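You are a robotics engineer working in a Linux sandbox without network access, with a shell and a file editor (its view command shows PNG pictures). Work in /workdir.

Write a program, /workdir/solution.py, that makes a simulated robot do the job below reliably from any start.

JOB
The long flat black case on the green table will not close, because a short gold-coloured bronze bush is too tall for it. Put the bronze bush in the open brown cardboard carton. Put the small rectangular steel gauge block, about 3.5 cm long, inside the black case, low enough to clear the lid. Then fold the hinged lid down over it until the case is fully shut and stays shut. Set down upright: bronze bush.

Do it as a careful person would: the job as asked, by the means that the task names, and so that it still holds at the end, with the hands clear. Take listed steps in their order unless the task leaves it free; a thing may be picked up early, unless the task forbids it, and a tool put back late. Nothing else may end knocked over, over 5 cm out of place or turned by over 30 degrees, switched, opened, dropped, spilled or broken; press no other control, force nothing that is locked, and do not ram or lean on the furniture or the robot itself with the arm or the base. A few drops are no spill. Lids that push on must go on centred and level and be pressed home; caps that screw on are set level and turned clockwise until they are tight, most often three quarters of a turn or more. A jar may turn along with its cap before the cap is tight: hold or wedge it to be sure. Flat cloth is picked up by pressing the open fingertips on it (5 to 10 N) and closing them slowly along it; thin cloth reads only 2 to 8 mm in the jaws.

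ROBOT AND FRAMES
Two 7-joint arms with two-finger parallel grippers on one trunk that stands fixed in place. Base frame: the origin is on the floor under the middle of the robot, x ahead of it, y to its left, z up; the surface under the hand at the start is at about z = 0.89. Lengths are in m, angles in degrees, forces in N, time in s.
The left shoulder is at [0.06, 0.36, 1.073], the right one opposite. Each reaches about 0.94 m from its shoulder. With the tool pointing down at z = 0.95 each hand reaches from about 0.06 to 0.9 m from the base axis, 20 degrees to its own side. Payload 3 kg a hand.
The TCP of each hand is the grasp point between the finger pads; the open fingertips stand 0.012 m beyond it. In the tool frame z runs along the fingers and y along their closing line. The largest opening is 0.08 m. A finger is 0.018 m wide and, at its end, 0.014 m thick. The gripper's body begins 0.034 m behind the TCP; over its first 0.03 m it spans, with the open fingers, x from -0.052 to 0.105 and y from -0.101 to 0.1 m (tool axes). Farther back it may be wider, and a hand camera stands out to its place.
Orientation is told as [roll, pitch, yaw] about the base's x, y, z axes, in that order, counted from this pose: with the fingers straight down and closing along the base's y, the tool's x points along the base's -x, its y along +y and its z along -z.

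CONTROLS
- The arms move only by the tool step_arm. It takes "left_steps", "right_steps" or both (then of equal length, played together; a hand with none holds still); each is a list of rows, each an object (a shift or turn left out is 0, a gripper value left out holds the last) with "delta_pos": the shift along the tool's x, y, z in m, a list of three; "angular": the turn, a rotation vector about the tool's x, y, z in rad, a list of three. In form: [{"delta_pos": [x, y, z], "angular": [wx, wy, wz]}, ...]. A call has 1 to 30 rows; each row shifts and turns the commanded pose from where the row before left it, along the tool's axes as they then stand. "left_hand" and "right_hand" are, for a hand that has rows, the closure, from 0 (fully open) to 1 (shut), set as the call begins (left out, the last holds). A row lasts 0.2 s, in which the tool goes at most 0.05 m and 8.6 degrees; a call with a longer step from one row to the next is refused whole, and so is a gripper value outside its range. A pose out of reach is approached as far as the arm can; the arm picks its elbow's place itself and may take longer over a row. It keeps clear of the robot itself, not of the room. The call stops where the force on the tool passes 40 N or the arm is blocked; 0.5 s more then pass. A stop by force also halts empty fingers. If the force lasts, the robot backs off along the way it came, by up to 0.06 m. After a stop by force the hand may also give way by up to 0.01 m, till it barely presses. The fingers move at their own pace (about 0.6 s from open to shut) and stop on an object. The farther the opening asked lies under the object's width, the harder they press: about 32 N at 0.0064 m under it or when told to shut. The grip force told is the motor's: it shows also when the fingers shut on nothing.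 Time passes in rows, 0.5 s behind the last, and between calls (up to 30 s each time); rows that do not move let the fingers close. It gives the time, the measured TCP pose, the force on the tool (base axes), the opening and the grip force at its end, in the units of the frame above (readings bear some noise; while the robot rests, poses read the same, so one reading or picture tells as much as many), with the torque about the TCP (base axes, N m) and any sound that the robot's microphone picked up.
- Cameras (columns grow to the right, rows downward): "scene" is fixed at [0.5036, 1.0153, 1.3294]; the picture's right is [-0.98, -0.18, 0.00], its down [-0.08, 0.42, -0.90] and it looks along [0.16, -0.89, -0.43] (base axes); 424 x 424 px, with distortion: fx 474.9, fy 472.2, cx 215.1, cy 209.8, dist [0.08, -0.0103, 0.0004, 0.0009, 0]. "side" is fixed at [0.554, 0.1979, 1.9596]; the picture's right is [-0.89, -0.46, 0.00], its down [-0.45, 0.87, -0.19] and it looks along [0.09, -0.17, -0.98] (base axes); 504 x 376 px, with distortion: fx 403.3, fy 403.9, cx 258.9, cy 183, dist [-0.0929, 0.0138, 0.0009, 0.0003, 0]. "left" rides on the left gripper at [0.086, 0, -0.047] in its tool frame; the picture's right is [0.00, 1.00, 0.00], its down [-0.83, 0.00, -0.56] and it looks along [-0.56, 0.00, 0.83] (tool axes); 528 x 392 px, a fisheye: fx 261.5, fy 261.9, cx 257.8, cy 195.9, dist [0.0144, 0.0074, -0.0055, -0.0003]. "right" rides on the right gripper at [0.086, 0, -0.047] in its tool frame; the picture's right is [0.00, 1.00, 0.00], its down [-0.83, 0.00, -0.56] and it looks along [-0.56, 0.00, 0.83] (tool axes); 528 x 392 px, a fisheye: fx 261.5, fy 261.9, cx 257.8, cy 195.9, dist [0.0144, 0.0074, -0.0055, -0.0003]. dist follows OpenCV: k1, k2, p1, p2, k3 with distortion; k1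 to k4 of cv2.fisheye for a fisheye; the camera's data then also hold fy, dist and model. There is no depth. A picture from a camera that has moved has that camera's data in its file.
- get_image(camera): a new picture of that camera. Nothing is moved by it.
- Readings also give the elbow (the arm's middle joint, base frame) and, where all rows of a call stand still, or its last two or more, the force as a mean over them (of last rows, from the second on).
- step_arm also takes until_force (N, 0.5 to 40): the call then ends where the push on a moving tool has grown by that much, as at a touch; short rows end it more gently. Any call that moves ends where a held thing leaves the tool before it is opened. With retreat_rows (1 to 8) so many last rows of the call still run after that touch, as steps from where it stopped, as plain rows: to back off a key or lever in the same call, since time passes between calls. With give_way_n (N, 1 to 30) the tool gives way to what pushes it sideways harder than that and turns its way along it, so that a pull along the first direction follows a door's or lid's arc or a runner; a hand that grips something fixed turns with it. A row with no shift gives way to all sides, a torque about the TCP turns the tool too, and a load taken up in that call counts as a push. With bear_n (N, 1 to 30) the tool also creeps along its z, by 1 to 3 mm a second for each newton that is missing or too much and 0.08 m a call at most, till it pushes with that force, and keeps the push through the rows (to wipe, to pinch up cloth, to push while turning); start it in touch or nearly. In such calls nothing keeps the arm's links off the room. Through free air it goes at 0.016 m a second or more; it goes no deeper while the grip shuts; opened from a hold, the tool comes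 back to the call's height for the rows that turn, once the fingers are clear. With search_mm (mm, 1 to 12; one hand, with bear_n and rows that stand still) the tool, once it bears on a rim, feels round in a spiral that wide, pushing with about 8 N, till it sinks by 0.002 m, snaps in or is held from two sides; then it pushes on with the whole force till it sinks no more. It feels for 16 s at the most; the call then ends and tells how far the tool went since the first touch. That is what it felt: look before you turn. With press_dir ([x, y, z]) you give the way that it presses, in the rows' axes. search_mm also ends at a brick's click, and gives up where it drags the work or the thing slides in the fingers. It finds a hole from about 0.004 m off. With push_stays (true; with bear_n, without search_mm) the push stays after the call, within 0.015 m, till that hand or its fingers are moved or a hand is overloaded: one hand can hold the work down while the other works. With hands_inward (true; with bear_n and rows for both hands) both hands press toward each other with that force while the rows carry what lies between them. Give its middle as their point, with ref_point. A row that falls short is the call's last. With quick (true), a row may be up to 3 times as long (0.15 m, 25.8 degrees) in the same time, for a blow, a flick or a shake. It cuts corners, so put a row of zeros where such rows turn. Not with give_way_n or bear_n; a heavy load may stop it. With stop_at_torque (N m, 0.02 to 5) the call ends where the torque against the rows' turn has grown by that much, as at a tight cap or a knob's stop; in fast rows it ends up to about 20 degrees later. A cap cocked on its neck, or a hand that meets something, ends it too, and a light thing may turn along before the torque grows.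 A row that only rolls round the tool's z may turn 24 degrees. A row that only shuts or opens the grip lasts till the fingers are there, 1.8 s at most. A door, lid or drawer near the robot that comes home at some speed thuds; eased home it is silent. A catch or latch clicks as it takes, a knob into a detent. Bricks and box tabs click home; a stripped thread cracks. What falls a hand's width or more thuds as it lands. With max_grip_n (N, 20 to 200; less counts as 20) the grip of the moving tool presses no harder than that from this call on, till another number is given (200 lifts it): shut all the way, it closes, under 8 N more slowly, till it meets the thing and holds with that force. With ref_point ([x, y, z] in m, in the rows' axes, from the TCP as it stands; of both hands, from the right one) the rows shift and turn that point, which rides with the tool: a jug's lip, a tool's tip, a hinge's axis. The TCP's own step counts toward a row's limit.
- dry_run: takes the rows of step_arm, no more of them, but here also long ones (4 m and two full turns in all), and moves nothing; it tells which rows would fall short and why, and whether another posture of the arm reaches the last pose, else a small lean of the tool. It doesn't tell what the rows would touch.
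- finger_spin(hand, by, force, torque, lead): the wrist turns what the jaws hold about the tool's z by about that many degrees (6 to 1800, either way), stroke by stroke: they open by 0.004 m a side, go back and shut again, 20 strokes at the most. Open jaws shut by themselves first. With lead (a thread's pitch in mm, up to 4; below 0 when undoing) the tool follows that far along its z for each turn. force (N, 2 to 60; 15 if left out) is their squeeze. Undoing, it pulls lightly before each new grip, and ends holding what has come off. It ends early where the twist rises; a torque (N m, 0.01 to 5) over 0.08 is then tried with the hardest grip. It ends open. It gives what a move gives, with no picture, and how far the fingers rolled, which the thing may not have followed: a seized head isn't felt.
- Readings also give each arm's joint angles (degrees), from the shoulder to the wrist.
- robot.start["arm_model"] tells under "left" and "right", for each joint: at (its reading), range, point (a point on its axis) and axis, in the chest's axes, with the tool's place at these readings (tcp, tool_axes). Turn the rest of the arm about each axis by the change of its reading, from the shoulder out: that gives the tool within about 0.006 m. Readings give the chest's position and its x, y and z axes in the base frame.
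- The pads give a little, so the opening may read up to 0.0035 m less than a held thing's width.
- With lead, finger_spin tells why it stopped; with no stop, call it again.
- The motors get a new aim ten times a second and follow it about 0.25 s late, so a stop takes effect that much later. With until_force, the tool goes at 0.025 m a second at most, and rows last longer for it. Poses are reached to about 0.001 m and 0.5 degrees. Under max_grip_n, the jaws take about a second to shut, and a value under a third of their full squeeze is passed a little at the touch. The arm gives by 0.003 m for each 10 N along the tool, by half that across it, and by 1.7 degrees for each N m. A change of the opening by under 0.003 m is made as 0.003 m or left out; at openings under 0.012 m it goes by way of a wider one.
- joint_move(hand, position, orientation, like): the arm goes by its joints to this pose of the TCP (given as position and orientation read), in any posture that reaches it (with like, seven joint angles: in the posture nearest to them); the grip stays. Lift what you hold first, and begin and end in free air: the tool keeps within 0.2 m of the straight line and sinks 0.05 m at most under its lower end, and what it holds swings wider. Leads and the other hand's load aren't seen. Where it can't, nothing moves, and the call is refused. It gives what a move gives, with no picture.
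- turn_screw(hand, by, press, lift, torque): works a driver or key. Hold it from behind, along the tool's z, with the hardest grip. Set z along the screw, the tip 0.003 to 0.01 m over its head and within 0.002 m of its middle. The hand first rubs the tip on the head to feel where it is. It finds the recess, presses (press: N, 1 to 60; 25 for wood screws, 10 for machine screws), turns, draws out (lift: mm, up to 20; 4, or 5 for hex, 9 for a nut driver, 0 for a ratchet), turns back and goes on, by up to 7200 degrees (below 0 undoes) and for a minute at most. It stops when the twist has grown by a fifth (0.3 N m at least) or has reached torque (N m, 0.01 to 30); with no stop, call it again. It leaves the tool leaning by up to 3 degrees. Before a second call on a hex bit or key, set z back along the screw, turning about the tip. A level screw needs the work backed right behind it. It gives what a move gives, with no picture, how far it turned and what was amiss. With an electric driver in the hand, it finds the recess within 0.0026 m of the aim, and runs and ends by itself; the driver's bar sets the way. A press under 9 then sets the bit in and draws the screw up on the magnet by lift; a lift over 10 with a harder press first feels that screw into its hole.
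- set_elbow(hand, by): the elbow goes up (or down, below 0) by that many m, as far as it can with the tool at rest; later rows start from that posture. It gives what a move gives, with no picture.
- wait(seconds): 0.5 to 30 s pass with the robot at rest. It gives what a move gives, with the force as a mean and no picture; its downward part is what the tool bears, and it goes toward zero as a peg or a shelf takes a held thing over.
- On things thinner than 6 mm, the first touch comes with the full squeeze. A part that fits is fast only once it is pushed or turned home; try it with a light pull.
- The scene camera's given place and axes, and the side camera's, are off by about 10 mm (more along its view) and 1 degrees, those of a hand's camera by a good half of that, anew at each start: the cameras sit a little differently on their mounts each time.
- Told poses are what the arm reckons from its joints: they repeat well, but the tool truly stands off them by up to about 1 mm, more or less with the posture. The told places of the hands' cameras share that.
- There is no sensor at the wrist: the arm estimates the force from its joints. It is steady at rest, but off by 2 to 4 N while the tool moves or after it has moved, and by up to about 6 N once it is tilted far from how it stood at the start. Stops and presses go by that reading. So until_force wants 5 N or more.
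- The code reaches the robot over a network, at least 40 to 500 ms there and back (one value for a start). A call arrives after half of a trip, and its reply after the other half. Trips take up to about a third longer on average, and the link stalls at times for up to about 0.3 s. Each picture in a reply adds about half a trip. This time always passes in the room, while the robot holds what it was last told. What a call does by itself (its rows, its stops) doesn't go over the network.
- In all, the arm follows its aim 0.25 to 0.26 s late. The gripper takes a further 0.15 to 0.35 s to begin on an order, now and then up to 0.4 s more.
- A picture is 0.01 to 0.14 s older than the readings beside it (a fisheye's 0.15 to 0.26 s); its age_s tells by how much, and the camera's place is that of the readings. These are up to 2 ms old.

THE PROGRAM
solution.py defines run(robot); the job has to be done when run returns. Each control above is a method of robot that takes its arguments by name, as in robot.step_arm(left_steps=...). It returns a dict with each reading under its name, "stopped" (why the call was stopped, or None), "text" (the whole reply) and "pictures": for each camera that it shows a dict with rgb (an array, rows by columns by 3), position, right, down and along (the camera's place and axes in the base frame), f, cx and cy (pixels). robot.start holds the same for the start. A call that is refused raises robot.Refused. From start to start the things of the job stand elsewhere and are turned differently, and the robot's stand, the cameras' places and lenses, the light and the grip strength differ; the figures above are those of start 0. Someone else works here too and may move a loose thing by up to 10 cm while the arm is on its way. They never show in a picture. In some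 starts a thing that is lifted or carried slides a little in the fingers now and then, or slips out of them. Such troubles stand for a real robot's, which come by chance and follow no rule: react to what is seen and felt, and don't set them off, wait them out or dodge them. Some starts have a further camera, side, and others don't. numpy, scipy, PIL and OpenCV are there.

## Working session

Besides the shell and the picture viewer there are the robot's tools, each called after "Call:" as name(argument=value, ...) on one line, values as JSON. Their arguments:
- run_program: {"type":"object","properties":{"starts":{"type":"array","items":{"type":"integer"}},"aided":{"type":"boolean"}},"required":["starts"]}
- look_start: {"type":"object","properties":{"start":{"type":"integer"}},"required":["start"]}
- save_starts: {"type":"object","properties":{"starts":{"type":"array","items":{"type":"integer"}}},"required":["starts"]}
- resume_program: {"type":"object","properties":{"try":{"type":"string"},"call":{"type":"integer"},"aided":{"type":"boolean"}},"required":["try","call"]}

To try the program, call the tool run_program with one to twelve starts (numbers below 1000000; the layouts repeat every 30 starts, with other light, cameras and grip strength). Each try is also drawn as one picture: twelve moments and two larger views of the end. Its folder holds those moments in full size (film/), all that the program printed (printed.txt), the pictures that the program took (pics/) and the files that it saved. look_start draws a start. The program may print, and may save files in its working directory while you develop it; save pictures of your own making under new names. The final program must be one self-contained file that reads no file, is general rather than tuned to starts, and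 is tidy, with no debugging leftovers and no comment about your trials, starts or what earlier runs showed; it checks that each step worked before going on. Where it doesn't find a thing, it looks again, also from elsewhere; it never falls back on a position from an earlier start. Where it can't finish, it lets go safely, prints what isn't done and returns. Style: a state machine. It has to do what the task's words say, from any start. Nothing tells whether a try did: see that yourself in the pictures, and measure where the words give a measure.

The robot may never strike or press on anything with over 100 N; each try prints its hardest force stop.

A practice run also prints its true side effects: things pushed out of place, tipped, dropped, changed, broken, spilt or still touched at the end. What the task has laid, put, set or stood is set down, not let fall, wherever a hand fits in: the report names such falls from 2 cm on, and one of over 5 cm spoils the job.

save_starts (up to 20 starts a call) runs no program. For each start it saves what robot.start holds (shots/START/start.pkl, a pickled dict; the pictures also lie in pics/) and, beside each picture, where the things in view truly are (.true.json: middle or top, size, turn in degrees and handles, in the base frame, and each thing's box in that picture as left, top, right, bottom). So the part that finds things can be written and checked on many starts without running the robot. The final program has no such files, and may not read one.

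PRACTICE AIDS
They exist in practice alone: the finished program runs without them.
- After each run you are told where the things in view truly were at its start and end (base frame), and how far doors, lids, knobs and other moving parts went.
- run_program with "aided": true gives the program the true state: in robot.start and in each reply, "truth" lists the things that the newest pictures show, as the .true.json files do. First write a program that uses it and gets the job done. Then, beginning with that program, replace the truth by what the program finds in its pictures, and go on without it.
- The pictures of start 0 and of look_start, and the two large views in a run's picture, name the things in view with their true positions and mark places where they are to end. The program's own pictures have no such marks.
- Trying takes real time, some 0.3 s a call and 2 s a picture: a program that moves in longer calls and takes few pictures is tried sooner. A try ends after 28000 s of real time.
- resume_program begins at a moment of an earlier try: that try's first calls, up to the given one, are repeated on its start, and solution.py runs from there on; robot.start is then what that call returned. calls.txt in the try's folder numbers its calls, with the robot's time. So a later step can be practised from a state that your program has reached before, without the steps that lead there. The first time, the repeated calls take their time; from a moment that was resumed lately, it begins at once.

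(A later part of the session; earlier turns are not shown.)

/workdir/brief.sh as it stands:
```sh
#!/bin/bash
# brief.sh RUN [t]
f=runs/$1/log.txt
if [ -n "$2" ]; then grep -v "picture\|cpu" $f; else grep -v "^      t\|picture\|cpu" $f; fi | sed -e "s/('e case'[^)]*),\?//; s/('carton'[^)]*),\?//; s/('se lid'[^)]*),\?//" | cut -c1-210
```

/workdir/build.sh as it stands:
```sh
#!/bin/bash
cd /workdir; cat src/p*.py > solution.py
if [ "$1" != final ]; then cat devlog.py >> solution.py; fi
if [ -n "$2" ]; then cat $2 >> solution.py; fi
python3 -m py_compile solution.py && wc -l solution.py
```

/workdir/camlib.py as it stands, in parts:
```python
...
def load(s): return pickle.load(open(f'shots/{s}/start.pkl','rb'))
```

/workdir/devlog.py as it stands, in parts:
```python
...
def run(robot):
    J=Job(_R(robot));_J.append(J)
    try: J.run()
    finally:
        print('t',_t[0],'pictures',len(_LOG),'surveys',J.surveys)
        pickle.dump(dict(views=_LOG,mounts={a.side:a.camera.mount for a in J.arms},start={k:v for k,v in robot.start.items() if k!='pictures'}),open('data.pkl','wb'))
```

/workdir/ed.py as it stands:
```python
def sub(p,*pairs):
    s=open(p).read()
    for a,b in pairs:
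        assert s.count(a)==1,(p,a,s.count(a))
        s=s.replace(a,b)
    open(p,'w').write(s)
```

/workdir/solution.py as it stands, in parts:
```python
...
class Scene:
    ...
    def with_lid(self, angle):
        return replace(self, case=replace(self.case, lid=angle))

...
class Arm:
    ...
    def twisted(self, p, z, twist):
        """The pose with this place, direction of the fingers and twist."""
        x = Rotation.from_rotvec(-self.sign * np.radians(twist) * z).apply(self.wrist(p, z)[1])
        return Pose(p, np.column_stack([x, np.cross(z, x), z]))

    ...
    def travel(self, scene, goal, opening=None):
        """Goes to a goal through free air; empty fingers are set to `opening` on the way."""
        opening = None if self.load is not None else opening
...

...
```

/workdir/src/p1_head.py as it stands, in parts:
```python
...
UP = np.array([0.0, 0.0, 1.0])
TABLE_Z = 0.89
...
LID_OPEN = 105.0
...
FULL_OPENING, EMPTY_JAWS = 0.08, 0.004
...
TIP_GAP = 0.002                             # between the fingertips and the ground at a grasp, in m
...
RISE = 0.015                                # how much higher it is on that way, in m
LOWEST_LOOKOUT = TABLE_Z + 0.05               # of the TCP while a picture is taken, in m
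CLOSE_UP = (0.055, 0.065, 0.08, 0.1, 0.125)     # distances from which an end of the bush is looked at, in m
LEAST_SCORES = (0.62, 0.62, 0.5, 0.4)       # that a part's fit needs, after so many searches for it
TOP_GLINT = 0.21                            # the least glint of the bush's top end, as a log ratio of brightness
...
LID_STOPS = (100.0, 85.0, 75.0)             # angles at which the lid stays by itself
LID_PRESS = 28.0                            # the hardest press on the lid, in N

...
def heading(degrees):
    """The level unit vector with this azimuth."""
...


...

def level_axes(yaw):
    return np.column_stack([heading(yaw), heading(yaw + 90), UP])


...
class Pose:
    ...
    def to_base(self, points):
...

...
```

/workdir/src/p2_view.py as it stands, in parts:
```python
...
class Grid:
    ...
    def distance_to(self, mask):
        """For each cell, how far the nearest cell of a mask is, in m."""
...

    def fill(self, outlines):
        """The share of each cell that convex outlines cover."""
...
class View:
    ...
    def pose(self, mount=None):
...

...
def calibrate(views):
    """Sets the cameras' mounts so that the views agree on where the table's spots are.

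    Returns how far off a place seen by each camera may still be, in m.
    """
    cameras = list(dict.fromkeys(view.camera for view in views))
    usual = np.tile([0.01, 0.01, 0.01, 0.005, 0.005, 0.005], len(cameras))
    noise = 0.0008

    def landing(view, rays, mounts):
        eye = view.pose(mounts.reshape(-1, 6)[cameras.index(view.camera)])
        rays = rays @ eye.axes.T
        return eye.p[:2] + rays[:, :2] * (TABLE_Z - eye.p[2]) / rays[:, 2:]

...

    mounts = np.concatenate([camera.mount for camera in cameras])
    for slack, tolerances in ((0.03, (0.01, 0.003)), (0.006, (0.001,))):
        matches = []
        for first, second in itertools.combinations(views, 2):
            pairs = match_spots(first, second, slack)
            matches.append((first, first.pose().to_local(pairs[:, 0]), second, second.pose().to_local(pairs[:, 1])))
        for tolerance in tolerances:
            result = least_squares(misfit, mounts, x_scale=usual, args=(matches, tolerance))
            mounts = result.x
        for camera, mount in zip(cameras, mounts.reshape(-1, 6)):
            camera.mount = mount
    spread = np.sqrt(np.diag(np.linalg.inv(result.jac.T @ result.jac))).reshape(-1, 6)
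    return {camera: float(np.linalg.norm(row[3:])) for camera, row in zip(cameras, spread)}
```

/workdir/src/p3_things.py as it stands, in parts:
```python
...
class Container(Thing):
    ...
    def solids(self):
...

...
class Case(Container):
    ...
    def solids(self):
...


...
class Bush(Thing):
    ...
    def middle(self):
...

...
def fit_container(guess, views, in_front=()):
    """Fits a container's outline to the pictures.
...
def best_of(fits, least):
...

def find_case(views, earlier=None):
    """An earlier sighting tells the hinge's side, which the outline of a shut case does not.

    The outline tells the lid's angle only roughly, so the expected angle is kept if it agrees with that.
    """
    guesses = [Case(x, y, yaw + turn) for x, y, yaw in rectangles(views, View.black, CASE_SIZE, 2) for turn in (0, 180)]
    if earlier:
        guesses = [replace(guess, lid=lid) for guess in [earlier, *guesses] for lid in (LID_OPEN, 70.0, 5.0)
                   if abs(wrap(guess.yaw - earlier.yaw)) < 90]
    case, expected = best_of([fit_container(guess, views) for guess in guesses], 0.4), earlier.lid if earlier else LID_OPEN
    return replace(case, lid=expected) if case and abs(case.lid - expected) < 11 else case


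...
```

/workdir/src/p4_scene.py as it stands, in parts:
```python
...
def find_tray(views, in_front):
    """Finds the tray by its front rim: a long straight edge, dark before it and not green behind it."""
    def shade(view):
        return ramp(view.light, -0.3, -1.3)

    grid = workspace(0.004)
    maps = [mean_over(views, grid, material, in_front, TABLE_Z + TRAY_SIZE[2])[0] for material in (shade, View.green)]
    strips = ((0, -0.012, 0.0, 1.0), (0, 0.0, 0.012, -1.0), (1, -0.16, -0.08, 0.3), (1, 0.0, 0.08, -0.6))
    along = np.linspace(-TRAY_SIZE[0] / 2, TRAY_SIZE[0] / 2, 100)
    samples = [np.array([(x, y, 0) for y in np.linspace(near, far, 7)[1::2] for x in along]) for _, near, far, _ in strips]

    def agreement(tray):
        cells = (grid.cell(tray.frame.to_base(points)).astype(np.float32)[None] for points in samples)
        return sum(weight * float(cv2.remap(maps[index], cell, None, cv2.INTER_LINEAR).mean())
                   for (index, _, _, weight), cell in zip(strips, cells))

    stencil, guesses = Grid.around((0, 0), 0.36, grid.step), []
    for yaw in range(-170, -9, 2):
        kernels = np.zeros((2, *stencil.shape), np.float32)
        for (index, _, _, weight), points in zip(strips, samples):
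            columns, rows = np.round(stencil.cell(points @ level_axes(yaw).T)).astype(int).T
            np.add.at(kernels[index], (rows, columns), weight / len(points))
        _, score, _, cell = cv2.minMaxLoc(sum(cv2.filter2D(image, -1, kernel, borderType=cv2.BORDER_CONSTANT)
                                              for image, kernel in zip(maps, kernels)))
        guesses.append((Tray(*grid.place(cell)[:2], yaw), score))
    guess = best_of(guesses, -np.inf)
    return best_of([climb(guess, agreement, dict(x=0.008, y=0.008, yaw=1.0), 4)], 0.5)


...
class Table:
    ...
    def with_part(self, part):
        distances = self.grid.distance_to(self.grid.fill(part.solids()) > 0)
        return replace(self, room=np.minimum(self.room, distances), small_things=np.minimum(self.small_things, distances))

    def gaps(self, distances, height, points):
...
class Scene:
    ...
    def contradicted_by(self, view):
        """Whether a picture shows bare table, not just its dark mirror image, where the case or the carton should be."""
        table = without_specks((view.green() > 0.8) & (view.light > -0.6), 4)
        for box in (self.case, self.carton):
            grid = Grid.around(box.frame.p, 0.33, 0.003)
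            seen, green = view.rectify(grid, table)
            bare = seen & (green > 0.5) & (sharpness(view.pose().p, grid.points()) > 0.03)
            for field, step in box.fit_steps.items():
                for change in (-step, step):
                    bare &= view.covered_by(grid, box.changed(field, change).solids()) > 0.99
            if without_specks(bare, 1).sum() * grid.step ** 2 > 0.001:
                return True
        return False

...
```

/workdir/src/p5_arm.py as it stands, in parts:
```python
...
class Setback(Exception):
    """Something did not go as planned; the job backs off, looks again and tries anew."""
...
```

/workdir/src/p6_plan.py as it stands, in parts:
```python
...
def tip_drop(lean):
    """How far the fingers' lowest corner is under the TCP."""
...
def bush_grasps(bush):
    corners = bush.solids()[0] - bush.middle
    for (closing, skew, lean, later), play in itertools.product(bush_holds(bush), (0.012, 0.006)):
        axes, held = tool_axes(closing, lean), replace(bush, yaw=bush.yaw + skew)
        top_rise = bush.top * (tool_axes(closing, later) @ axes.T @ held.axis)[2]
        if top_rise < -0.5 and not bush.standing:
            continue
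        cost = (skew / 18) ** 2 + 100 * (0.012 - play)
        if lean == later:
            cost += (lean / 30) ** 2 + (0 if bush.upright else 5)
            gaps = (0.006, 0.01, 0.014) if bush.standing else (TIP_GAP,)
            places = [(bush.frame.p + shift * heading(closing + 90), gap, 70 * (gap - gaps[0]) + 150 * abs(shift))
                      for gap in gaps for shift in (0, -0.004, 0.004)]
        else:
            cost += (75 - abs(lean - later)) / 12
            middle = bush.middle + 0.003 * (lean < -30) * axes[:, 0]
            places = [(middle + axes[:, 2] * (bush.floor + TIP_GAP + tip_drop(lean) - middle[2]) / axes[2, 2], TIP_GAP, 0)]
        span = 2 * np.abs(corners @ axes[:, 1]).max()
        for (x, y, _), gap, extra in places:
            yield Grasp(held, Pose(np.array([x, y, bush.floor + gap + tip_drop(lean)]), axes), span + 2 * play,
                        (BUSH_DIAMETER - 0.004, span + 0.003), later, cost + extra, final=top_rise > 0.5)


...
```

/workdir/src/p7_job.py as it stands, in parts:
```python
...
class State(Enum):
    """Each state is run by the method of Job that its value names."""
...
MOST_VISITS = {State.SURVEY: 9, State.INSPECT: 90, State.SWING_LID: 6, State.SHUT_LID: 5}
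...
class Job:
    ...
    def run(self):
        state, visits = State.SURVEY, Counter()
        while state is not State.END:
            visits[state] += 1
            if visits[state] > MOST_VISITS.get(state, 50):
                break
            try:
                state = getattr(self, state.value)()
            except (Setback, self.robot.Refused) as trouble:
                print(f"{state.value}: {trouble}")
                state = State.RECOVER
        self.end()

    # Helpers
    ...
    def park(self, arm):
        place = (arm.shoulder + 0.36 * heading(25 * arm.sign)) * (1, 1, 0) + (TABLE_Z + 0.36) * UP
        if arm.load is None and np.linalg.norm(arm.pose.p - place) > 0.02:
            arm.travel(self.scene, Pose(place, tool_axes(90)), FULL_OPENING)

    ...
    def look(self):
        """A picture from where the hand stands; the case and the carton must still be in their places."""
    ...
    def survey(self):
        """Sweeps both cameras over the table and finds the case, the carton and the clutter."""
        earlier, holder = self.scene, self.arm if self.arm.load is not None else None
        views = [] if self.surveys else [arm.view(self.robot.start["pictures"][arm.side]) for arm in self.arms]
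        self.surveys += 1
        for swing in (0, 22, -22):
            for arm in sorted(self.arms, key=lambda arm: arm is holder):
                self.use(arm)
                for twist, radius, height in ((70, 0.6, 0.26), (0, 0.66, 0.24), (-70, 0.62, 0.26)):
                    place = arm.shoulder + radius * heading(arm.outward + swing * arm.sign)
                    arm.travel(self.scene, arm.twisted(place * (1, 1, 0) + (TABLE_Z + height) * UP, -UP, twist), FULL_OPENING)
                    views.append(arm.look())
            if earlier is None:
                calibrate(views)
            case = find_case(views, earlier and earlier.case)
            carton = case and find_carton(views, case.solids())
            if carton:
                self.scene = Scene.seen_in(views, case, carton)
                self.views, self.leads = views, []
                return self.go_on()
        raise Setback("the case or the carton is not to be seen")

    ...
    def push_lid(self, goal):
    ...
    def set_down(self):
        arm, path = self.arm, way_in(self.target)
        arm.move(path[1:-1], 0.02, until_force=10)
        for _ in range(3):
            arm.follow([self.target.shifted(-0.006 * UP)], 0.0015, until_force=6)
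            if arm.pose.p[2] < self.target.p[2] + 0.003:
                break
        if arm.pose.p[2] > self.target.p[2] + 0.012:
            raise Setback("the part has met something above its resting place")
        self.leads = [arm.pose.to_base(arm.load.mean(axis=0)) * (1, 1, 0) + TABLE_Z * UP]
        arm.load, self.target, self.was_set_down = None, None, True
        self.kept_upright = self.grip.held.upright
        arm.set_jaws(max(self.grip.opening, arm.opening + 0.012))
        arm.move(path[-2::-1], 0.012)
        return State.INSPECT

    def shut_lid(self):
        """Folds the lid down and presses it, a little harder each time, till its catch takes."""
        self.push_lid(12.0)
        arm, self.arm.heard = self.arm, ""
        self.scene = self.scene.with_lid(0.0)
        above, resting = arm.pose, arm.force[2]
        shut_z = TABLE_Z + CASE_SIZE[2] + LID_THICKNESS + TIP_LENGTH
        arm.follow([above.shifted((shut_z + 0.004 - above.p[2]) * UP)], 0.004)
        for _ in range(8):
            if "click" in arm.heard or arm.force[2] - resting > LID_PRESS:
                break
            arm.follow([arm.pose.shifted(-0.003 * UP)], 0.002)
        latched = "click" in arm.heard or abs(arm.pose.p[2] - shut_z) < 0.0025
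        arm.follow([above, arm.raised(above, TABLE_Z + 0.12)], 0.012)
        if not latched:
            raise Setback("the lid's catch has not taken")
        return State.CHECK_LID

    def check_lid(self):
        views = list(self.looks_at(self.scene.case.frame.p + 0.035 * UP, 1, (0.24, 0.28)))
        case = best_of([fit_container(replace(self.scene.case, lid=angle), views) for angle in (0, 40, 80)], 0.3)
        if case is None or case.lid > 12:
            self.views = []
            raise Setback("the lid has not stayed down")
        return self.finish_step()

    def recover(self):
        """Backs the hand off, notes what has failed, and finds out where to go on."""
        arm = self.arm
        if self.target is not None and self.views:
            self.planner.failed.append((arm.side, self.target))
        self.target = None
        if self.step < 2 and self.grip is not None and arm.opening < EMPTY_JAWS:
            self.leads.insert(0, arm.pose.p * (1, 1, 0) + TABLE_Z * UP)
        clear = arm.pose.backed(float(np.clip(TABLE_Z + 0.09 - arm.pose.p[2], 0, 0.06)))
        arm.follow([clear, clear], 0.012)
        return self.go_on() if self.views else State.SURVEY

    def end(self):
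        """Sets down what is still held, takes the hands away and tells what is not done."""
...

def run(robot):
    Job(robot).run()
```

```bash
cd /workdir; cat > /tmp/e.py <<'EOF'
import sys; sys.path.insert(0,'/workdir')
from ed import sub
sub('src/p7_job.py',
("""        self.push_lid(12.0)
        arm, self.arm.heard = self.arm, ""
""","""        self.scene = self.scene.with_lid(max(self.scene.case.lid, LID_AJAR + 3))
        self.push_lid(LID_AJAR)
        arm, self.arm.heard = self.arm, ""
"""),
("if case is None or case.lid > 12:","if case is None or case.lid > LID_AJAR:"),
('''        """Sweeps both cameras over the table and finds the case, the carton and the clutter."""
''','''        """Sweeps both cameras over the table and finds the case, the carton and the clutter.

        It sweeps from further places too if they are not found, or if the part has been searched for in vain.
        """
'''),
("""        for swing in (0, 22, -22):
""","""        for sweep, swing in enumerate((0, 22, -22)):
"""),
("""                    place = arm.shoulder + radius * heading(arm.outward + swing * arm.sign)
                    arm.travel(self.scene, arm.twisted(place * (1, 1, 0) + (TABLE_Z + height) * UP, -UP, twist), FULL_OPENING)
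                    views.append(arm.look())
""","""                    place = over_table(arm.shoulder + radius * heading(arm.outward + swing * arm.sign), height)
                    arm.travel(self.scene, arm.twisted(place, -UP, twist), FULL_OPENING)
                    views.append(arm.look())
            if sweep < min(self.searches, 2):
                continue
"""),
("place = (arm.shoulder + 0.36 * heading(25 * arm.sign)) * (1, 1, 0) + (TABLE_Z + 0.36) * UP","place = over_table(arm.shoulder + 0.36 * heading(25 * arm.sign), 0.36)"),
("[arm.pose.to_base(arm.load.mean(axis=0)) * (1, 1, 0) + TABLE_Z * UP]","[over_table(arm.pose.to_base(arm.load.mean(axis=0)))]"),
("arm.pose.p * (1, 1, 0) + TABLE_Z * UP)","over_table(arm.pose.p))"),
("""        while state is not State.END:
            visits[state] += 1
            if visits[state] > MOST_VISITS.get(state, 50):
                break
            try:
                state = getattr(self, state.value)()
            except (Setback, self.robot.Refused) as trouble:
                print(f"{state.value}: {trouble}")
                state = State.RECOVER
        self.end()
""","""        while state is not State.END and visits[state] < MOST_VISITS.get(state, 50):
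            visits[state] += 1
            try:
                state = getattr(self, state.value)()
            except (Setback, self.robot.Refused) as trouble:
                print(f"{state.value}: {trouble}")
                state = State.RECOVER
"""),
("""def run(robot):
    Job(robot).run()""","""def run(robot):
    job = Job(robot)
    try:
        job.run()
    finally:
        job.end()"""),
)
sub('src/p1_head.py',
("""def level_axes(yaw):""",'''def over_table(point, height=0.0):
    """The point that lies straight over or under this one, at a height above the table."""
    return np.array([point[0], point[1], TABLE_Z + height])


def level_axes(yaw):'''),
("""LOWEST_LOOKOUT = TABLE_Z + 0.05               # of the TCP while a picture is taken, in m
CLOSE_UP = (0.055, 0.065, 0.08, 0.1, 0.125)     # distances from which an end of the bush is looked at, in m
""","""LOWEST_LOOKOUT = TABLE_Z + 0.05             # of the TCP while a picture is taken, in m
CLOSE_UP = (0.055, 0.065, 0.08, 0.1, 0.125)  # distances from which an end of the bush is looked at, in m
"""),
("""LID_PRESS = 28.0 ""","""LID_AJAR = 12.0                             # the angle from which the lid is pressed straight down
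LID_PRESS = 28.0 """),
)
sub('src/p2_view.py',
('''    """Sets the cameras' mounts so that the views agree on where the table's spots are.

    Returns how far off a place seen by each camera may still be, in m.
    """
''','''    """Sets the cameras' mounts so that the views agree on where the table's spots are."""
'''),
("""            result = least_squares(misfit, mounts, x_scale=usual, args=(matches, tolerance))
            mounts = result.x
""","""            mounts = least_squares(misfit, mounts, x_scale=usual, args=(matches, tolerance)).x
"""),
("""    spread = np.sqrt(np.diag(np.linalg.inv(result.jac.T @ result.jac))).reshape(-1, 6)
    return {camera: float(np.linalg.norm(row[3:])) for camera, row in zip(cameras, spread)}
""",""),
)
sub('devlog.py',("""    finally:
        print('t',""","""    finally:
        J.end()
        print('t',"""))
EOF
python3 /tmp/e.py; grep -n "calibrate(" *.py | grep -v solution; ./build.sh; awk 'length>120{print FILENAME": "FNR": "length}' src/*.py; python3 -m pyflakes solution.py 2>&1 | head; for c in $(grep -oE "^[A-Z_, ]+ =" src/p*.py | cut -d: -f2 | tr -d '=,' ); do n=$(cat src/p*.py | grep -cw $c); [ $n -lt 2 ] && echo unused $c; done
```

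```text
dev.py:15:        calibrate(V[:8]);pickle.dump({s:cams[s].mount for s in SIDES},open(m,'wb'))
t_cal.py:4:    r=calibrate(V[:8]);a={s:cams[s].mount.copy() for s in SIDES};t=time.time()-t
t_cal.py:6:    r2=calibrate(V)
t_crop.py:4:    V,cams,T=load_views(f);calibrate(V[:8]);b=np.array(T['gauge block']['centre'])
1857 solution.py
src/p3_things.py: 262: 123
src/p4_scene.py: 32: 123
src/p4_scene.py: 82: 122
src/p4_scene.py: 185: 121
src/p6_plan.py: 94: 123
python3.13: No module named pyflakes
```

```bash
cd /workdir; cat > /tmp/e.py <<'EOF'
import sys; sys.path.insert(0,'/workdir')
from ed import sub
sub('src/p3_things.py',
("""    case, expected = best_of([fit_container(guess, views) for guess in guesses], 0.4), earlier.lid if earlier else LID_OPEN
""","""    case = best_of([fit_container(guess, views) for guess in guesses], 0.4)
    expected = earlier.lid if earlier else LID_OPEN
"""))
sub('src/p4_scene.py',
("""    samples = [np.array([(x, y, 0) for y in np.linspace(near, far, 7)[1::2] for x in along]) for _, near, far, _ in strips]
""","""    samples = [np.array([(x, y, 0) for y in np.linspace(near, far, 7)[1::2] for x in along])
               for _, near, far, _ in strips]
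"""),
("""        distances = self.grid.distance_to(self.grid.fill(part.solids()) > 0)
        return replace(self, room=np.minimum(self.room, distances), small_things=np.minimum(self.small_things, distances))
""","""        away = self.grid.distance_to(self.grid.fill(part.solids()) > 0)
        return replace(self, room=np.minimum(self.room, away), small_things=np.minimum(self.small_things, away))
"""),
('''"""Whether a picture shows bare table, not just its dark mirror image, where the case or the carton should be."""''',
'''"""Whether a picture shows bare table, not its dark mirror image, where the case or the carton should be."""'''))
sub('src/p6_plan.py',
("""            places = [(middle + axes[:, 2] * (bush.floor + TIP_GAP + tip_drop(lean) - middle[2]) / axes[2, 2], TIP_GAP, 0)]
""","""            sinking = bush.floor + TIP_GAP + tip_drop(lean) - middle[2]
            places = [(middle + axes[:, 2] * sinking / axes[2, 2], TIP_GAP, 0)]
"""))
EOF
python3 /tmp/e.py
cat > exp6.py <<'EOF'

# experiment: forced extra sweeps and lid retries
_n=Counter()
_srch=Job.search
def _search2(self):
    r=_srch(self);_n['s']+=1
    if _n['s']<=2: self.leads=[]
    return r
Job.search=_search2
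_sl=Job.shut_lid
def _shut2(self):
    global LID_PRESS
    _n['l']+=1
    LID_PRESS=-50 if _n['l']==1 else 28.0
    return _sl(self)
Job.shut_lid=_shut2
_cl=Job.check_lid
def _check2(self):
    _n['c']+=1
    if _n['c']==1:
        self.views=[];raise Setback('forced: not down')
    return _cl(self)
Job.check_lid=_check2
EOF
./build.sh dev exp6.py; awk 'length>120{print FILENAME": "FNR": "length}' src/*.py
```

```text
1883 solution.py
```

Call:
run_program(starts=[41,42,48], aided=true)

```text
start 41: the program ran to its end; ended at 499 s after 175 calls; force stops 0; side effects: none; picture: runs/020_start41/film.png
truly, at the start (base frame, m): bronze bush middle [0.42, -0.513, 0.906], turned 45.0 degrees; parts carton top [0.745, -0.139, 0.893], turned 1.0 degrees; gauge block middle [0.632, -0.492, 0.897], turned -151.0 degrees; gauge case top [0.42, -0.513, 0.894], turned 48.0 degrees; gauge case lid middle [0.375, -0.564, 0.955], turned to 105.0 degrees (shut 0.0, open 105.0); black gauge case middle [0.42, -0.513, 0.899], turned 48.0 degrees; red clipboard clip middle [0.276, -0.534, 0.901], turned to -0.0 degrees (shut 0.0, open 28.0); marker pen middle [0.645, -0.146, 0.902], turned 24.0 degrees; red clipboard middle [0.174, -0.616, 0.896], turned 39.0 degrees; job list sheet middle [0.165, -0.625, 0.893], its own corners [[-0.006, -0.63, 0.893], [0.127, -0.792, 0.893], [0.336, -0.621, 0.893], [0.203, -0.459, 0.893]], 100% lying open; stores slip middle [0.538, -0.677, 0.89], its own corners [[0.541, -0.748, 0.89], [0.607, -0.66, 0.89], [0.535, -0.606, 0.89], [0.469, -0.694, 0.89]], 100% lying open; open parts carton middle [0.745, -0.139, 0.92], turned 1.0 degrees
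truly, at the end (base frame, m): bronze bush middle [0.791, -0.14, 0.905], turned 97.0 degrees; parts carton top [0.745, -0.139, 0.893], turned 1.0 degrees; gauge block middle [0.422, -0.513, 0.898], turned -143.0 degrees; gauge case top [0.416, -0.516, 0.894], turned 46.0 degrees; gauge case lid middle [0.417, -0.517, 0.918], turned to 4.3 degrees (shut 0.0, open 105.0); black gauge case middle [0.416, -0.516, 0.899], turned 46.0 degrees; red clipboard clip middle [0.276, -0.534, 0.901], turned to -0.0 degrees (shut 0.0, open 28.0); stores slip middle [0.538, -0.677, 0.89], its own corners [[0.541, -0.748, 0.89], [0.607, -0.66, 0.89], [0.535, -0.606, 0.89], [0.469, -0.694, 0.89]], 100% lying open; red clipboard middle [0.174, -0.616, 0.896], turned 39.0 degrees; job list sheet middle [0.165, -0.625, 0.893], its own corners [[-0.006, -0.63, 0.893], [0.127, -0.792, 0.893], [0.336, -0.621, 0.893], [0.203, -0.459, 0.893]], 100% lying open; lid middle [0.657, -0.828, 1.09], turned 45.0 degrees
truly, parts that move: gauge case lid turns from 0 (shut) to 105 (open) degrees: 105 at the start, 3.4 to 105 on the way, 4.3 at the end; red clipboard clip turns from 0 (shut) to 28 (open) degrees: -0 at the start, -0 to -0 on the way, -0 at the end
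survey: the hand fell short
carry: the part has slipped out of the fingers
grasp: the hand was stopped on its way
shut_lid: the lid's catch has not taken
shut_lid: the case or the carton is not as it was
shut_lid: no hand can reach the lid
shut_lid: no hand can reach the lid
shut_lid: no hand can reach the lid
Not done: the case is not shut.
t 498.5 pictures 61 surveys 4

start 42: the program ran to its end; ended at 1005 s after 331 calls; force stops 0; side effects: none; picture: runs/020_start42/film.png
truly, at the start (base frame, m): bronze bush middle [0.659, -0.015, 0.906], turned 90.0 degrees; parts carton top [0.573, 0.271, 0.893], turned 68.0 degrees; gauge block middle [0.924, 0.032, 0.897], turned -160.0 degrees; gauge case top [0.659, -0.015, 0.894], turned 93.0 degrees; gauge case lid middle [0.664, -0.084, 0.955], turned to 105.0 degrees (shut 0.0, open 105.0); marker pen middle [0.541, 0.177, 0.902], turned 91.0 degrees; open parts carton middle [0.573, 0.271, 0.92], turned 68.0 degrees; job list sheet middle [0.559, -0.275, 0.893], its own corners [[0.441, -0.399, 0.893], [0.65, -0.42, 0.893], [0.677, -0.151, 0.893], [0.468, -0.131, 0.893]], 100% lying open; red clipboard middle [0.559, -0.262, 0.896], turned 84.0 degrees; red clipboard clip middle [0.573, -0.132, 0.901], turned to -0.0 degrees (shut 0.0, open 28.0); black gauge case middle [0.659, -0.015, 0.899], turned 93.0 degrees; packing list sheet middle [0.861, -0.291, 0.89], its own corners [[0.943, -0.135, 0.89], [0.73, -0.173, 0.891], [0.778, -0.447, 0.89], [0.991, -0.41, 0.89]], 100% lying open; stores slip middle [0.859, -0.048, 0.89], its own corners [[0.912, -0.096, 0.89], [0.896, 0.013, 0.89], [0.807, 0.001, 0.89], [0.823, -0.108, 0.89]], 100% lying open
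truly, at the end (base frame, m): bronze bush middle [0.593, 0.319, 0.905], turned 36.0 degrees; parts carton top [0.573, 0.271, 0.893], turned 68.0 degrees; gauge block middle [0.657, -0.019, 0.898], turned 111.0 degrees; gauge case top [0.651, -0.015, 0.894], turned 94.0 degrees; gauge case lid middle [0.653, -0.015, 0.914], turned to -0.0 degrees (shut 0.0, open 105.0)
truly, parts that move: gauge case lid turns from 0 (shut) to 105 (open) degrees: 105 at the start, -0 to 105 on the way, -0 at the end; red clipboard clip turns from 0 (shut) to 28 (open) degrees: -0 at the start, -0 to -0 on the way, -0 at the end
carry: the part has slipped out of the fingers
carry: the part has slipped out of the fingers
carry: the part has slipped out of the fingers
carry: the part has slipped out of the fingers
shut_lid: the lid's catch has not taken
check_lid: forced: not down
shut_lid: the case or the carton is not as it was
shut_lid: the case or the carton is not as it was
shut_lid: the case or the carton is not as it was
Not done: the case is not shut.
t 1005.3 pictures 115 surveys 7

start 48: the program ran to its end; ended at 1134 s after 389 calls; force stops 0; side effects: marker was pushed out of place; picture: runs/020_start48/film.png
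truly, at the start (base frame, m): bronze bush middle [0.659, -0.065, 0.906], turned 90.0 degrees; parts carton top [0.691, 0.157, 0.893], turned -176.0 degrees; gauge block middle [0.899, 0.025, 0.897], turned -140.0 degrees; gauge case top [0.659, -0.065, 0.894], turned 93.0 degrees; gauge case lid middle [0.664, -0.134, 0.955], turned to 105.0 degrees (shut 0.0, open 105.0); open parts carton middle [0.691, 0.157, 0.92], turned -176.0 degrees; job list sheet middle [0.559, -0.325, 0.893], its own corners [[0.441, -0.45, 0.893], [0.65, -0.47, 0.893], [0.677, -0.201, 0.893], [0.468, -0.181, 0.893]], 100% lying open; red clipboard middle [0.559, -0.313, 0.896], turned 84.0 degrees; red clipboard clip middle [0.573, -0.182, 0.901], turned to -0.0 degrees (shut 0.0, open 28.0); marker pen middle [0.79, 0.169, 0.902], turned -153.0 degrees; black gauge case middle [0.659, -0.065, 0.899], turned 93.0 degrees
truly, at the end (base frame, m): bronze bush middle [0.632, 0.186, 0.905], turned 1.0 degrees; parts carton top [0.661, 0.188, 0.893], turned -160.0 degrees; gauge block middle [0.661, -0.07, 0.901], turned 170.0 degrees; gauge case top [0.659, -0.065, 0.894], turned 93.0 degrees; gauge case lid middle [0.661, -0.065, 0.914], turned to -0.0 degrees (shut 0.0, open 105.0); job list sheet middle [0.559, -0.325, 0.893], its own corners [[0.441, -0.45, 0.893], [0.65, -0.47, 0.893], [0.677, -0.201, 0.893], [0.468, -0.181, 0.893]], 100% lying open; red clipboard middle [0.559, -0.313, 0.896], turned 84.0 degrees
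truly, parts that move: gauge case lid turns from 0 (shut) to 105 (open) degrees: 105 at the start, -0 to 105 on the way, -0 at the end; red clipboard clip turns from 0 (shut) to 28 (open) degrees: -0 at the start, -0 to -0 on the way, -0 at the end
grasp: the part has slipped out of the fingers
carry: the part has slipped out of the fingers
grasp: the jaws have not got the bronze bush
grasp: the jaws have not got the bronze bush
grasp: the jaws have not got the bronze bush
tell_ends: the case or the carton is not as it was
shut_lid: the lid's catch has not taken
check_lid: forced: not down
shut_lid: the case or the carton is not as it was
shut_lid: the case or the carton is not as it was
shut_lid: the case or the carton is not as it was
Not done: the case is not shut.
t 1133.8 pictures 140 surveys 8
```

```bash
cd /workdir; ./brief.sh 020_start41 t | sed -n '1,75p' | cut -c1-170; echo ....; ./brief.sh 020_start41 t | sed -n '/^SHUT_LID/,$p' | cut -c1-190
```

```text
SURVEY step 0
      t6.6 l 30 [0.3859, 0.5127, 1.2506] [0.0, 0.0, -0.2] F [0.9, -0.2, -0.2] w 0.0799 j7 -6.2 el1.36  
      t11.0 r 19 [0.6463, -0.4889, 1.1501] [0.1, -0.2, -82.3] F [-0.8, -0.1, -0.6] w 0.0799 j7 70.5 el1.38  
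      t14.9 r 16 [0.704, -0.5028, 1.1308] [0.2, 0.2, -12.6] F [-2.2, -0.3, -1.0] w 0.0799 j7 2.0 el1.34  
      t19.0 r 17 [0.6654, -0.4937, 1.1491] [0.0, 0.2, 57.5] F [-0.3, -0.4, -1.4] w 0.0799 j7 -67.8 el1.37  
      t23.5 r 19 [0.3865, -0.5125, 1.2485] [0.2, -0.2, 0.4] F [-2.3, 0.9, -1.3] w 0.0799 j7 -31.8 el1.38  
      t30.1 l 30 [0.4949, -0.056, 1.1497] [0.2, 0.0, 26.3] F [-0.3, 0.5, -2.9] w 0.0799 j7 71.1 el1.38  
      t30.9 l 1 [0.4949, -0.0559, 1.1498] [0.2, 0.0, 26.3] F [-0.3, 0.4, -2.8] w 0.0799 j7 71.1 el1.38  
      t35.0 l 17 [0.5355, -0.097, 1.1307] [0.0, -0.2, -43.7] F [1.4, -1.1, 0.0] w 0.0799 j7 3.7 el1.35  
      t39.1 l 17 [0.5071, -0.0693, 1.1502] [-0.1, 0.0, -114.2] F [2.6, -2.1, -1.2] w 0.0799 j7 -67.1 el1.37  
    search [('Block[0.632, -0.4924, 120.0, 0.89, 0.014]', 0.85), ('Block[0.6755, -0.8085, 111.25, 0.89, 0.014]', 0.4), ('Block[0.6492, -0.7958, 33.75, 0.89, 0.014]', 0.39
    Case[0.416, -0.5125, 317.8125, 105.0] Carton[0.741, -0.137, 0.5625]
    truth [('e bush', [0.42, -0.513, 0.906], 45.0, 0), (' block', [0.632, -0.492, 0.897], -151.0, 0),   ]
SEARCH step 0
    search [('Bush[0.4191, -0.5128, 15.0, 0.894, 1.0, 0.0]', 0.83), ('Bush[0.4191, -0.5125, 12.5, 0.894, 1.0, 0.0]', 0.83), ('Bush[0.4625, -0.1616, 50.0, 0.89, 0.0, 0.0]'
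INSPECT step 0
    truth [('e bush', [0.42, -0.513, 0.906], 45.0, 0), (' block', [0.632, -0.492, 0.897], -151.0, 0),   ]
SURVEY step 0
      t58.1 l 30 [0.385, 0.5119, 1.2487] [-0.2, 0.0, 0.0] F [0.5, -1.1, -0.1] w 0.0799 j7 -20.7 el1.38  
      t59.5 l 4 [0.3853, 0.5115, 1.2485] [-0.1, 0.0, 0.4] F [0.2, -1.5, 0.5] w 0.0799 j7 -20.3 el1.38  
      t64.5 r 22 [0.6455, -0.4909, 1.1501] [0.0, 0.1, -82.8] F [-0.8, 0.8, -0.3] w 0.0799 j7 73.1 el1.38  
      t69.0 r 19 [0.7051, -0.5026, 1.1302] [-0.2, 0.0, -12.5] F [-0.3, 0.4, -0.7] w 0.0799 j7 8.7 el1.34  
      t73.5 r 19 [0.6651, -0.4933, 1.1502] [0.0, 0.1, 57.6] F [-1.2, 0.8, -1.5] w 0.0799 j7 -61.1 el1.36  
      t78.4 r 21 [0.3867, -0.5126, 1.2503] [0.0, -0.1, 0.1] F [-1.0, 0.6, -0.3] w 0.0799 j7 -46.7 el1.35  
      t85.0 l 30 [0.4897, -0.0561, 1.1495] [0.0, 0.1, 26.0] F [0.9, -1.0, -1.6] w 0.0799 j7 74.7 el1.38  
      t86.2 l 3 [0.4898, -0.0561, 1.1494] [-0.1, 0.1, 26.0] F [1.5, -0.6, -2.0] w 0.0799 j7 74.7 el1.38  
      t90.7 l 19 [0.5355, -0.0972, 1.1302] [0.0, 0.1, -44.0] F [1.0, -0.7, -1.4] w 0.0799 j7 12.8 el1.33  
      t95.0 l 18 [0.5066, -0.0706, 1.15] [0.1, 0.2, -113.7] F [1.1, -0.5, -1.7] w 0.0799 j7 -54.0 el1.35  
      t101.7 l 30 [0.3878, 0.5133, 1.2479] [-0.5, 0.1, -0.3] F [3.4, -2.6, -1.0] w 0.0799 j7 11.5 el1.30  
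      t103.1 l 4 [0.3877, 0.5132, 1.248] [-0.4, 0.1, -0.4] F [2.3, -2.4, -1.0] w 0.0799 j7 11.4 el1.30  
      t108.1 r 22 [0.5543, -0.7, 1.1491] [-0.2, 0.0, -104.6] F [-0.9, 1.2, -0.3] w 0.0799 j7 55.2 el1.36  
      t112.6 r 19 [0.6044, -0.7333, 1.1304] [0.1, 0.0, -34.3] F [-0.9, 1.2, -1.5] w 0.0799 j7 -19.5 el1.31  
      t116.9 r 18 [0.5711, -0.7104, 1.1501] [-0.2, 0.2, 35.3] F [-0.8, 0.3, -2.0] w 0.0799 j7 -85.5 el1.35  
      t121.8 r 21 [0.3852, -0.513, 1.2501] [0.2, -0.1, 0.0] F [-0.2, 0.9, -0.6] w 0.0799 j7 -59.4 el1.31  
      t127.8 l 27 [0.6187, 0.1375, 1.148] [0.2, -0.1, 48.3] F [0.9, -2.1, -3.0] w 0.0799 j7 65.1 el1.37  
      t132.1 l 18 [0.6727, 0.1141, 1.1299] [0.1, -0.2, -21.7] F [-1.9, 0.2, -1.6] w 0.0799 j7 -9.0 el1.34  
      t136.6 l 19 [0.6359, 0.1292, 1.1504] [-0.1, -0.2, -91.8] F [2.5, -2.8, -0.6] w 0.0799 j7 -76.0 el1.36  
    search [('Block[0.632, -0.4927, 120.0, 0.89, 0.014]', 0.82), ('Block[0.3706, -0.264, 56.25, 0.89, 0.014]', 0.25), ('Block[0.5375, -0.7781, 52.5, 0.89, 0.009]', 0.22)]
    Case[0.415, -0.514, 317.8125, 105.0] Carton[0.7405, -0.1385, -0.375]
    truth [('e bush', [0.42, -0.513, 0.906], 45.0, 0), (' block', [0.632, -0.492, 0.897], -151.0, 0),   ]
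SEARCH step 0
    search [('Bush[0.4193, -0.5124, 42.5, 0.894, 1.0, 0.0]', 0.88), ('Bush[0.4186, -0.512, 12.5, 0.894, 1.0, 0.0]', 0.86), ('Bush[0.4174, -0.5118, -8.75, 0.894, 0.0, 0.0]
INSPECT step 0
    truth [('e bush', [0.42, -0.513, 0.906], 45.0, 0), (' block', [0.632, -0.492, 0.897], -151.0, 0),   ]
SURVEY step 0
      t153.5 l 28 [0.387, 0.513, 1.2518] [0.2, 0.1, -0.2] F [1.5, -1.7, -0.7] w 0.0799 j7 7.6 el1.32  
      t158.4 r 22 [0.6464, -0.4886, 1.1497] [0.0, 0.2, -82.2] F [-0.1, 0.5, -1.0] w 0.0799 j7 35.0 el1.25  
      t162.8 r 18 [0.704, -0.5034, 1.1297] [-0.3, -0.1, -12.6] F [0.0, 0.5, -1.2] w 0.0799 j7 -27.7 el1.26  
      t167.3 r 19 [0.6659, -0.4933, 1.1498] [-0.1, -0.2, 57.7] F [-0.3, 0.8, -0.8] w 0.0799 j7 -94.8 el1.31  
      t172.2 r 21 [0.3862, -0.5113, 1.2513] [-0.1, 0.5, 0.0] F [-0.1, 0.1, -1.5] w 0.0799 j7 -65.0 el1.29  
      t178.8 l 30 [0.4923, -0.0558, 1.1495] [0.0, 0.1, 26.0] F [0.8, -0.5, -0.7] w 0.0799 j7 65.2 el1.37  
      t179.9 l 3 [0.4923, -0.0559, 1.1494] [-0.1, 0.1, 26.0] F [0.4, -0.4, -0.7] w 0.0799 j7 65.2 el1.37  
      t184.2 l 18 [0.536, -0.0972, 1.1306] [-0.1, 0.2, -43.7] F [1.0, -1.1, -2.7] w 0.0799 j7 -9.1 el1.34  
      t188.7 l 19 [0.5075, -0.0699, 1.1506] [0.1, -0.1, -113.7] F [1.1, -0.2, -0.7] w 0.0799 j7 -76.2 el1.36  
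      t195.4 l 30 [0.3881, 0.5133, 1.251] [0.0, 0.0, -0.3] F [3.0, -0.5, 0.8] w 0.0799 j7 8.3 el1.32  
      t196.8 l 4 [0.3879, 0.5129, 1.2512] [0.3, -0.3, -0.3] F [1.8, -2.0, -0.4] w 0.0799 j7 8.5 el1.31  
      t201.8 r 22 [0.5551, -0.6997, 1.1503] [0.3, 0.0, -104.6] F [-0.8, 0.2, -1.6] w 0.0799 j7 33.8 el1.23  
      t206.3 r 19 [0.6043, -0.7331, 1.1297] [0.2, -0.1, -34.2] F [-0.4, 0.8, -0.8] w 0.0799 j7 -29.4 el1.25  
      t210.6 r 18 [0.5717, -0.7108, 1.1497] [-0.1, 0.2, 35.3] F [-0.7, 0.5, -0.9] w 0.0799 j7 -96.7 el1.30  
      t215.5 r 21 [0.3857, -0.5127, 1.2511] [0.2, -0.1, 0.2] F [-1.2, -0.6, -0.7] w 0.0799 j7 -71.1 el1.26  
      t221.5 l 27 [0.6174, 0.1353, 1.1503] [0.0, 0.1, 48.2] F [0.8, -0.6, -1.9] w 0.0799 j7 65.5 el1.37  
      t226.0 l 19 [0.6726, 0.1145, 1.1299] [-0.3, 0.3, -22.1] F [0.1, -1.4, -0.8] w 0.0799 j7 -9.2 el1.34  
      t230.3 l 18 [0.6354, 0.1286, 1.1505] [0.5, 0.0, -91.8] F [1.2, -0.6, -0.5] w 0.0799 j7 -75.8 el1.37  
      t236.6 l 28 [0.3854, 0.511, 1.2519] [0.1, -0.1, 0.1] F [2.0, -0.6, -0.7] w 0.0799 j7 9.7 el1.31  
      t242.0 r 24 [0.6529, -0.261, 1.1487] [0.0, 0.0, -60.7] F [-0.7, 0.1, -0.6] w 0.0799 j7 29.4 el1.16  
      t246.5 r 19 [0.7105, -0.2511, 1.1294] [0.0, 0.5, 9.4] F [-0.9, 0.7, 0.0] w 0.0799 j7 -34.1 el1.18  
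      t251.0 r 19 [0.6717, -0.257, 1.1499] [-0.2, -0.4, 80.0] F [-0.5, 0.5, 0.3] w 0.0799 j7 -108.0 el1.19  
      t256.7 r 25 [0.3857, -0.511, 1.2513] [-0.2, 0.0, -0.2] F [0.0, 1.3, -0.6] w 0.0799 j7 -80.5 el1.21  
      t262.5 l 30 [0.3269, 0.0094, 1.1774] [0.2, 0.0, -9.6] F [0.7, 0.1, -1.4] w 0.0799 j7 57.7 el1.38  
      t263.3 l 8 [0.3268, 0.0097, 1.1774] [0.1, 0.0, -9.6] F [0.5, -0.7, -1.0] w 0.0799 j7 57.7 el1.38  
    !! Setback('the hand fell short')
RECOVER step 0
      t264.3 l 2 [0.3268, 0.0097, 1.1774] [0.1, 0.0, -9.6] F [0.5, -0.7, -0.9] w 0.0799 j7 57.7 el1.38  
SEARCH step 0
    search [('Bush[0.4193, -0.5124, 42.5, 0.894, 1.0, 0.0]', 0.88), ('Bush[0.4186, -0.512, 12.5, 0.894, 1.0, 0.0]', 0.86), ('Bush[0.4174, -0.5118, -8.75, 0.894, 0.0, 0.0]
....
SHUT_LID step 2
      t426.9 r 19 [0.3368, -0.6005, 1.0506] [0.2, 0.0, 47.7] F [0.2, 1.1, -1.0] w 0.0 j7 -115.4 el1.34  
      t437.2 r 24 [0.4279, -0.4992, 0.9485] [0.2, 0.0, 47.7] F [-0.8, 0.6, -1.5] w 0.0 j7 -100.8 el1.34  
      t438.6 r 4 [0.4283, -0.4991, 0.9367] [0.2, 0.0, 47.7] F [-0.6, 0.3, 1.4] w 0.0 j7 -100.7 el1.35  
      t440.6 r 7 [0.4276, -0.4996, 1.009] [0.2, 0.0, 47.7] F [0.8, 0.3, -1.9] w 0.0 j7 -99.8 el1.34  
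    !! Setback("the lid's catch has not taken")
RECOVER step 2
      t441.6 r 2 [0.4277, -0.4996, 1.0089] [0.2, 0.0, 47.7] F [0.7, 0.2, -1.7] w 0.0 j7 -99.8 el1.34  
SHUT_LID step 2
      t444.2 r 10 [0.4161, -0.5121, 1.05] [-0.3, 0.0, 48.2] F [-0.6, 0.6, -0.9] w 0.0 j7 -101.9 el1.33  
    !! Setback('the case or the carton is not as it was')
RECOVER step 2
      t445.3 r 2 [0.4161, -0.5121, 1.05] [-0.3, 0.0, 48.2] F [-0.4, 0.6, -0.7] w 0.0 j7 -101.9 el1.33  
SURVEY step 2
      t452.5 r 29 [0.6462, -0.4895, 1.1492] [-0.4, 0.0, -82.6] F [-1.3, 0.5, -1.1] w 0.0797 j7 37.2 el1.27  
      t457.0 r 19 [0.7048, -0.5024, 1.1314] [-0.2, -0.5, -12.6] F [-0.3, 0.5, -0.3] w 0.0797 j7 -25.6 el1.28  
      t461.5 r 19 [0.6658, -0.4942, 1.1492] [0.1, -0.3, 57.9] F [0.6, 1.5, -0.3] w 0.0797 j7 -92.0 el1.33  
      t466.4 r 21 [0.3862, -0.5115, 1.2517] [0.0, 0.1, 0.0] F [0.4, 0.8, -0.4] w 0.0797 j7 -61.2 el1.31  
      t473.0 l 30 [0.4928, -0.0564, 1.1494] [0.2, 0.3, 26.0] F [0.1, -0.1, 1.0] w 0.0799 j7 59.4 el1.37  
      t474.2 l 3 [0.4928, -0.0563, 1.1494] [0.1, 0.2, 26.1] F [-0.6, 0.0, 0.2] w 0.0799 j7 59.5 el1.37  
      t478.7 l 19 [0.5351, -0.0974, 1.13] [0.1, 0.0, -43.6] F [0.9, 0.5, -0.2] w 0.0799 j7 -11.8 el1.33  
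      t483.2 l 19 [0.5069, -0.0693, 1.1493] [0.2, 0.0, -113.9] F [0.3, -1.9, -1.7] w 0.0799 j7 -76.4 el1.37  
    search [('Block[0.6751, -0.8081, 110.0, 0.89, 0.014]', 0.47), ('Block[0.6463, -0.798, 47.5, 0.89, 0.014]', 0.42), ('Block[0.3706, -0.2636, 56.25, 0.89, 0.014]', 0.25)]
    Case[0.412, -0.519, 316.3125, 225.0] Carton[0.7395, -0.1375, 0.1875]
    truth [('e bush', [0.791, -0.14, 0.905], 97.0, 0), (' block', [0.422, -0.513, 0.898], -143.0, 90),   ]
SHUT_LID step 2
    !! Setback('no hand can reach the lid')
RECOVER step 2
      t488.4 l 2 [0.5069, -0.0693, 1.1493] [0.2, 0.0, -113.9] F [0.0, -1.8, -1.7] w 0.0799 j7 -76.4 el1.37  
SHUT_LID step 2
    !! Setback('no hand can reach the lid')
RECOVER step 2
      t489.5 l 2 [0.5069, -0.0693, 1.1493] [0.2, 0.0, -113.9] F [0.0, -1.8, -1.8] w 0.0799 j7 -76.4 el1.37  
SHUT_LID step 2
    !! Setback('no hand can reach the lid')
RECOVER step 2
      t490.5 l 2 [0.5069, -0.0693, 1.1493] [0.2, 0.0, -113.9] F [0.0, -1.9, -1.7] w 0.0799 j7 -76.4 el1.37  
END step 2
      t497.1 l 30 [0.3891, 0.5133, 1.2497] [0.0, 0.1, -0.4] F [0.0, 0.4, -1.5] w 0.0799 j7 8.3 el1.32  
      t498.5 l 4 [0.3889, 0.5128, 1.2498] [-0.1, 0.1, -0.4] F [0.1, -0.1, -1.2] w 0.0799 j7 8.4 el1.31  
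```

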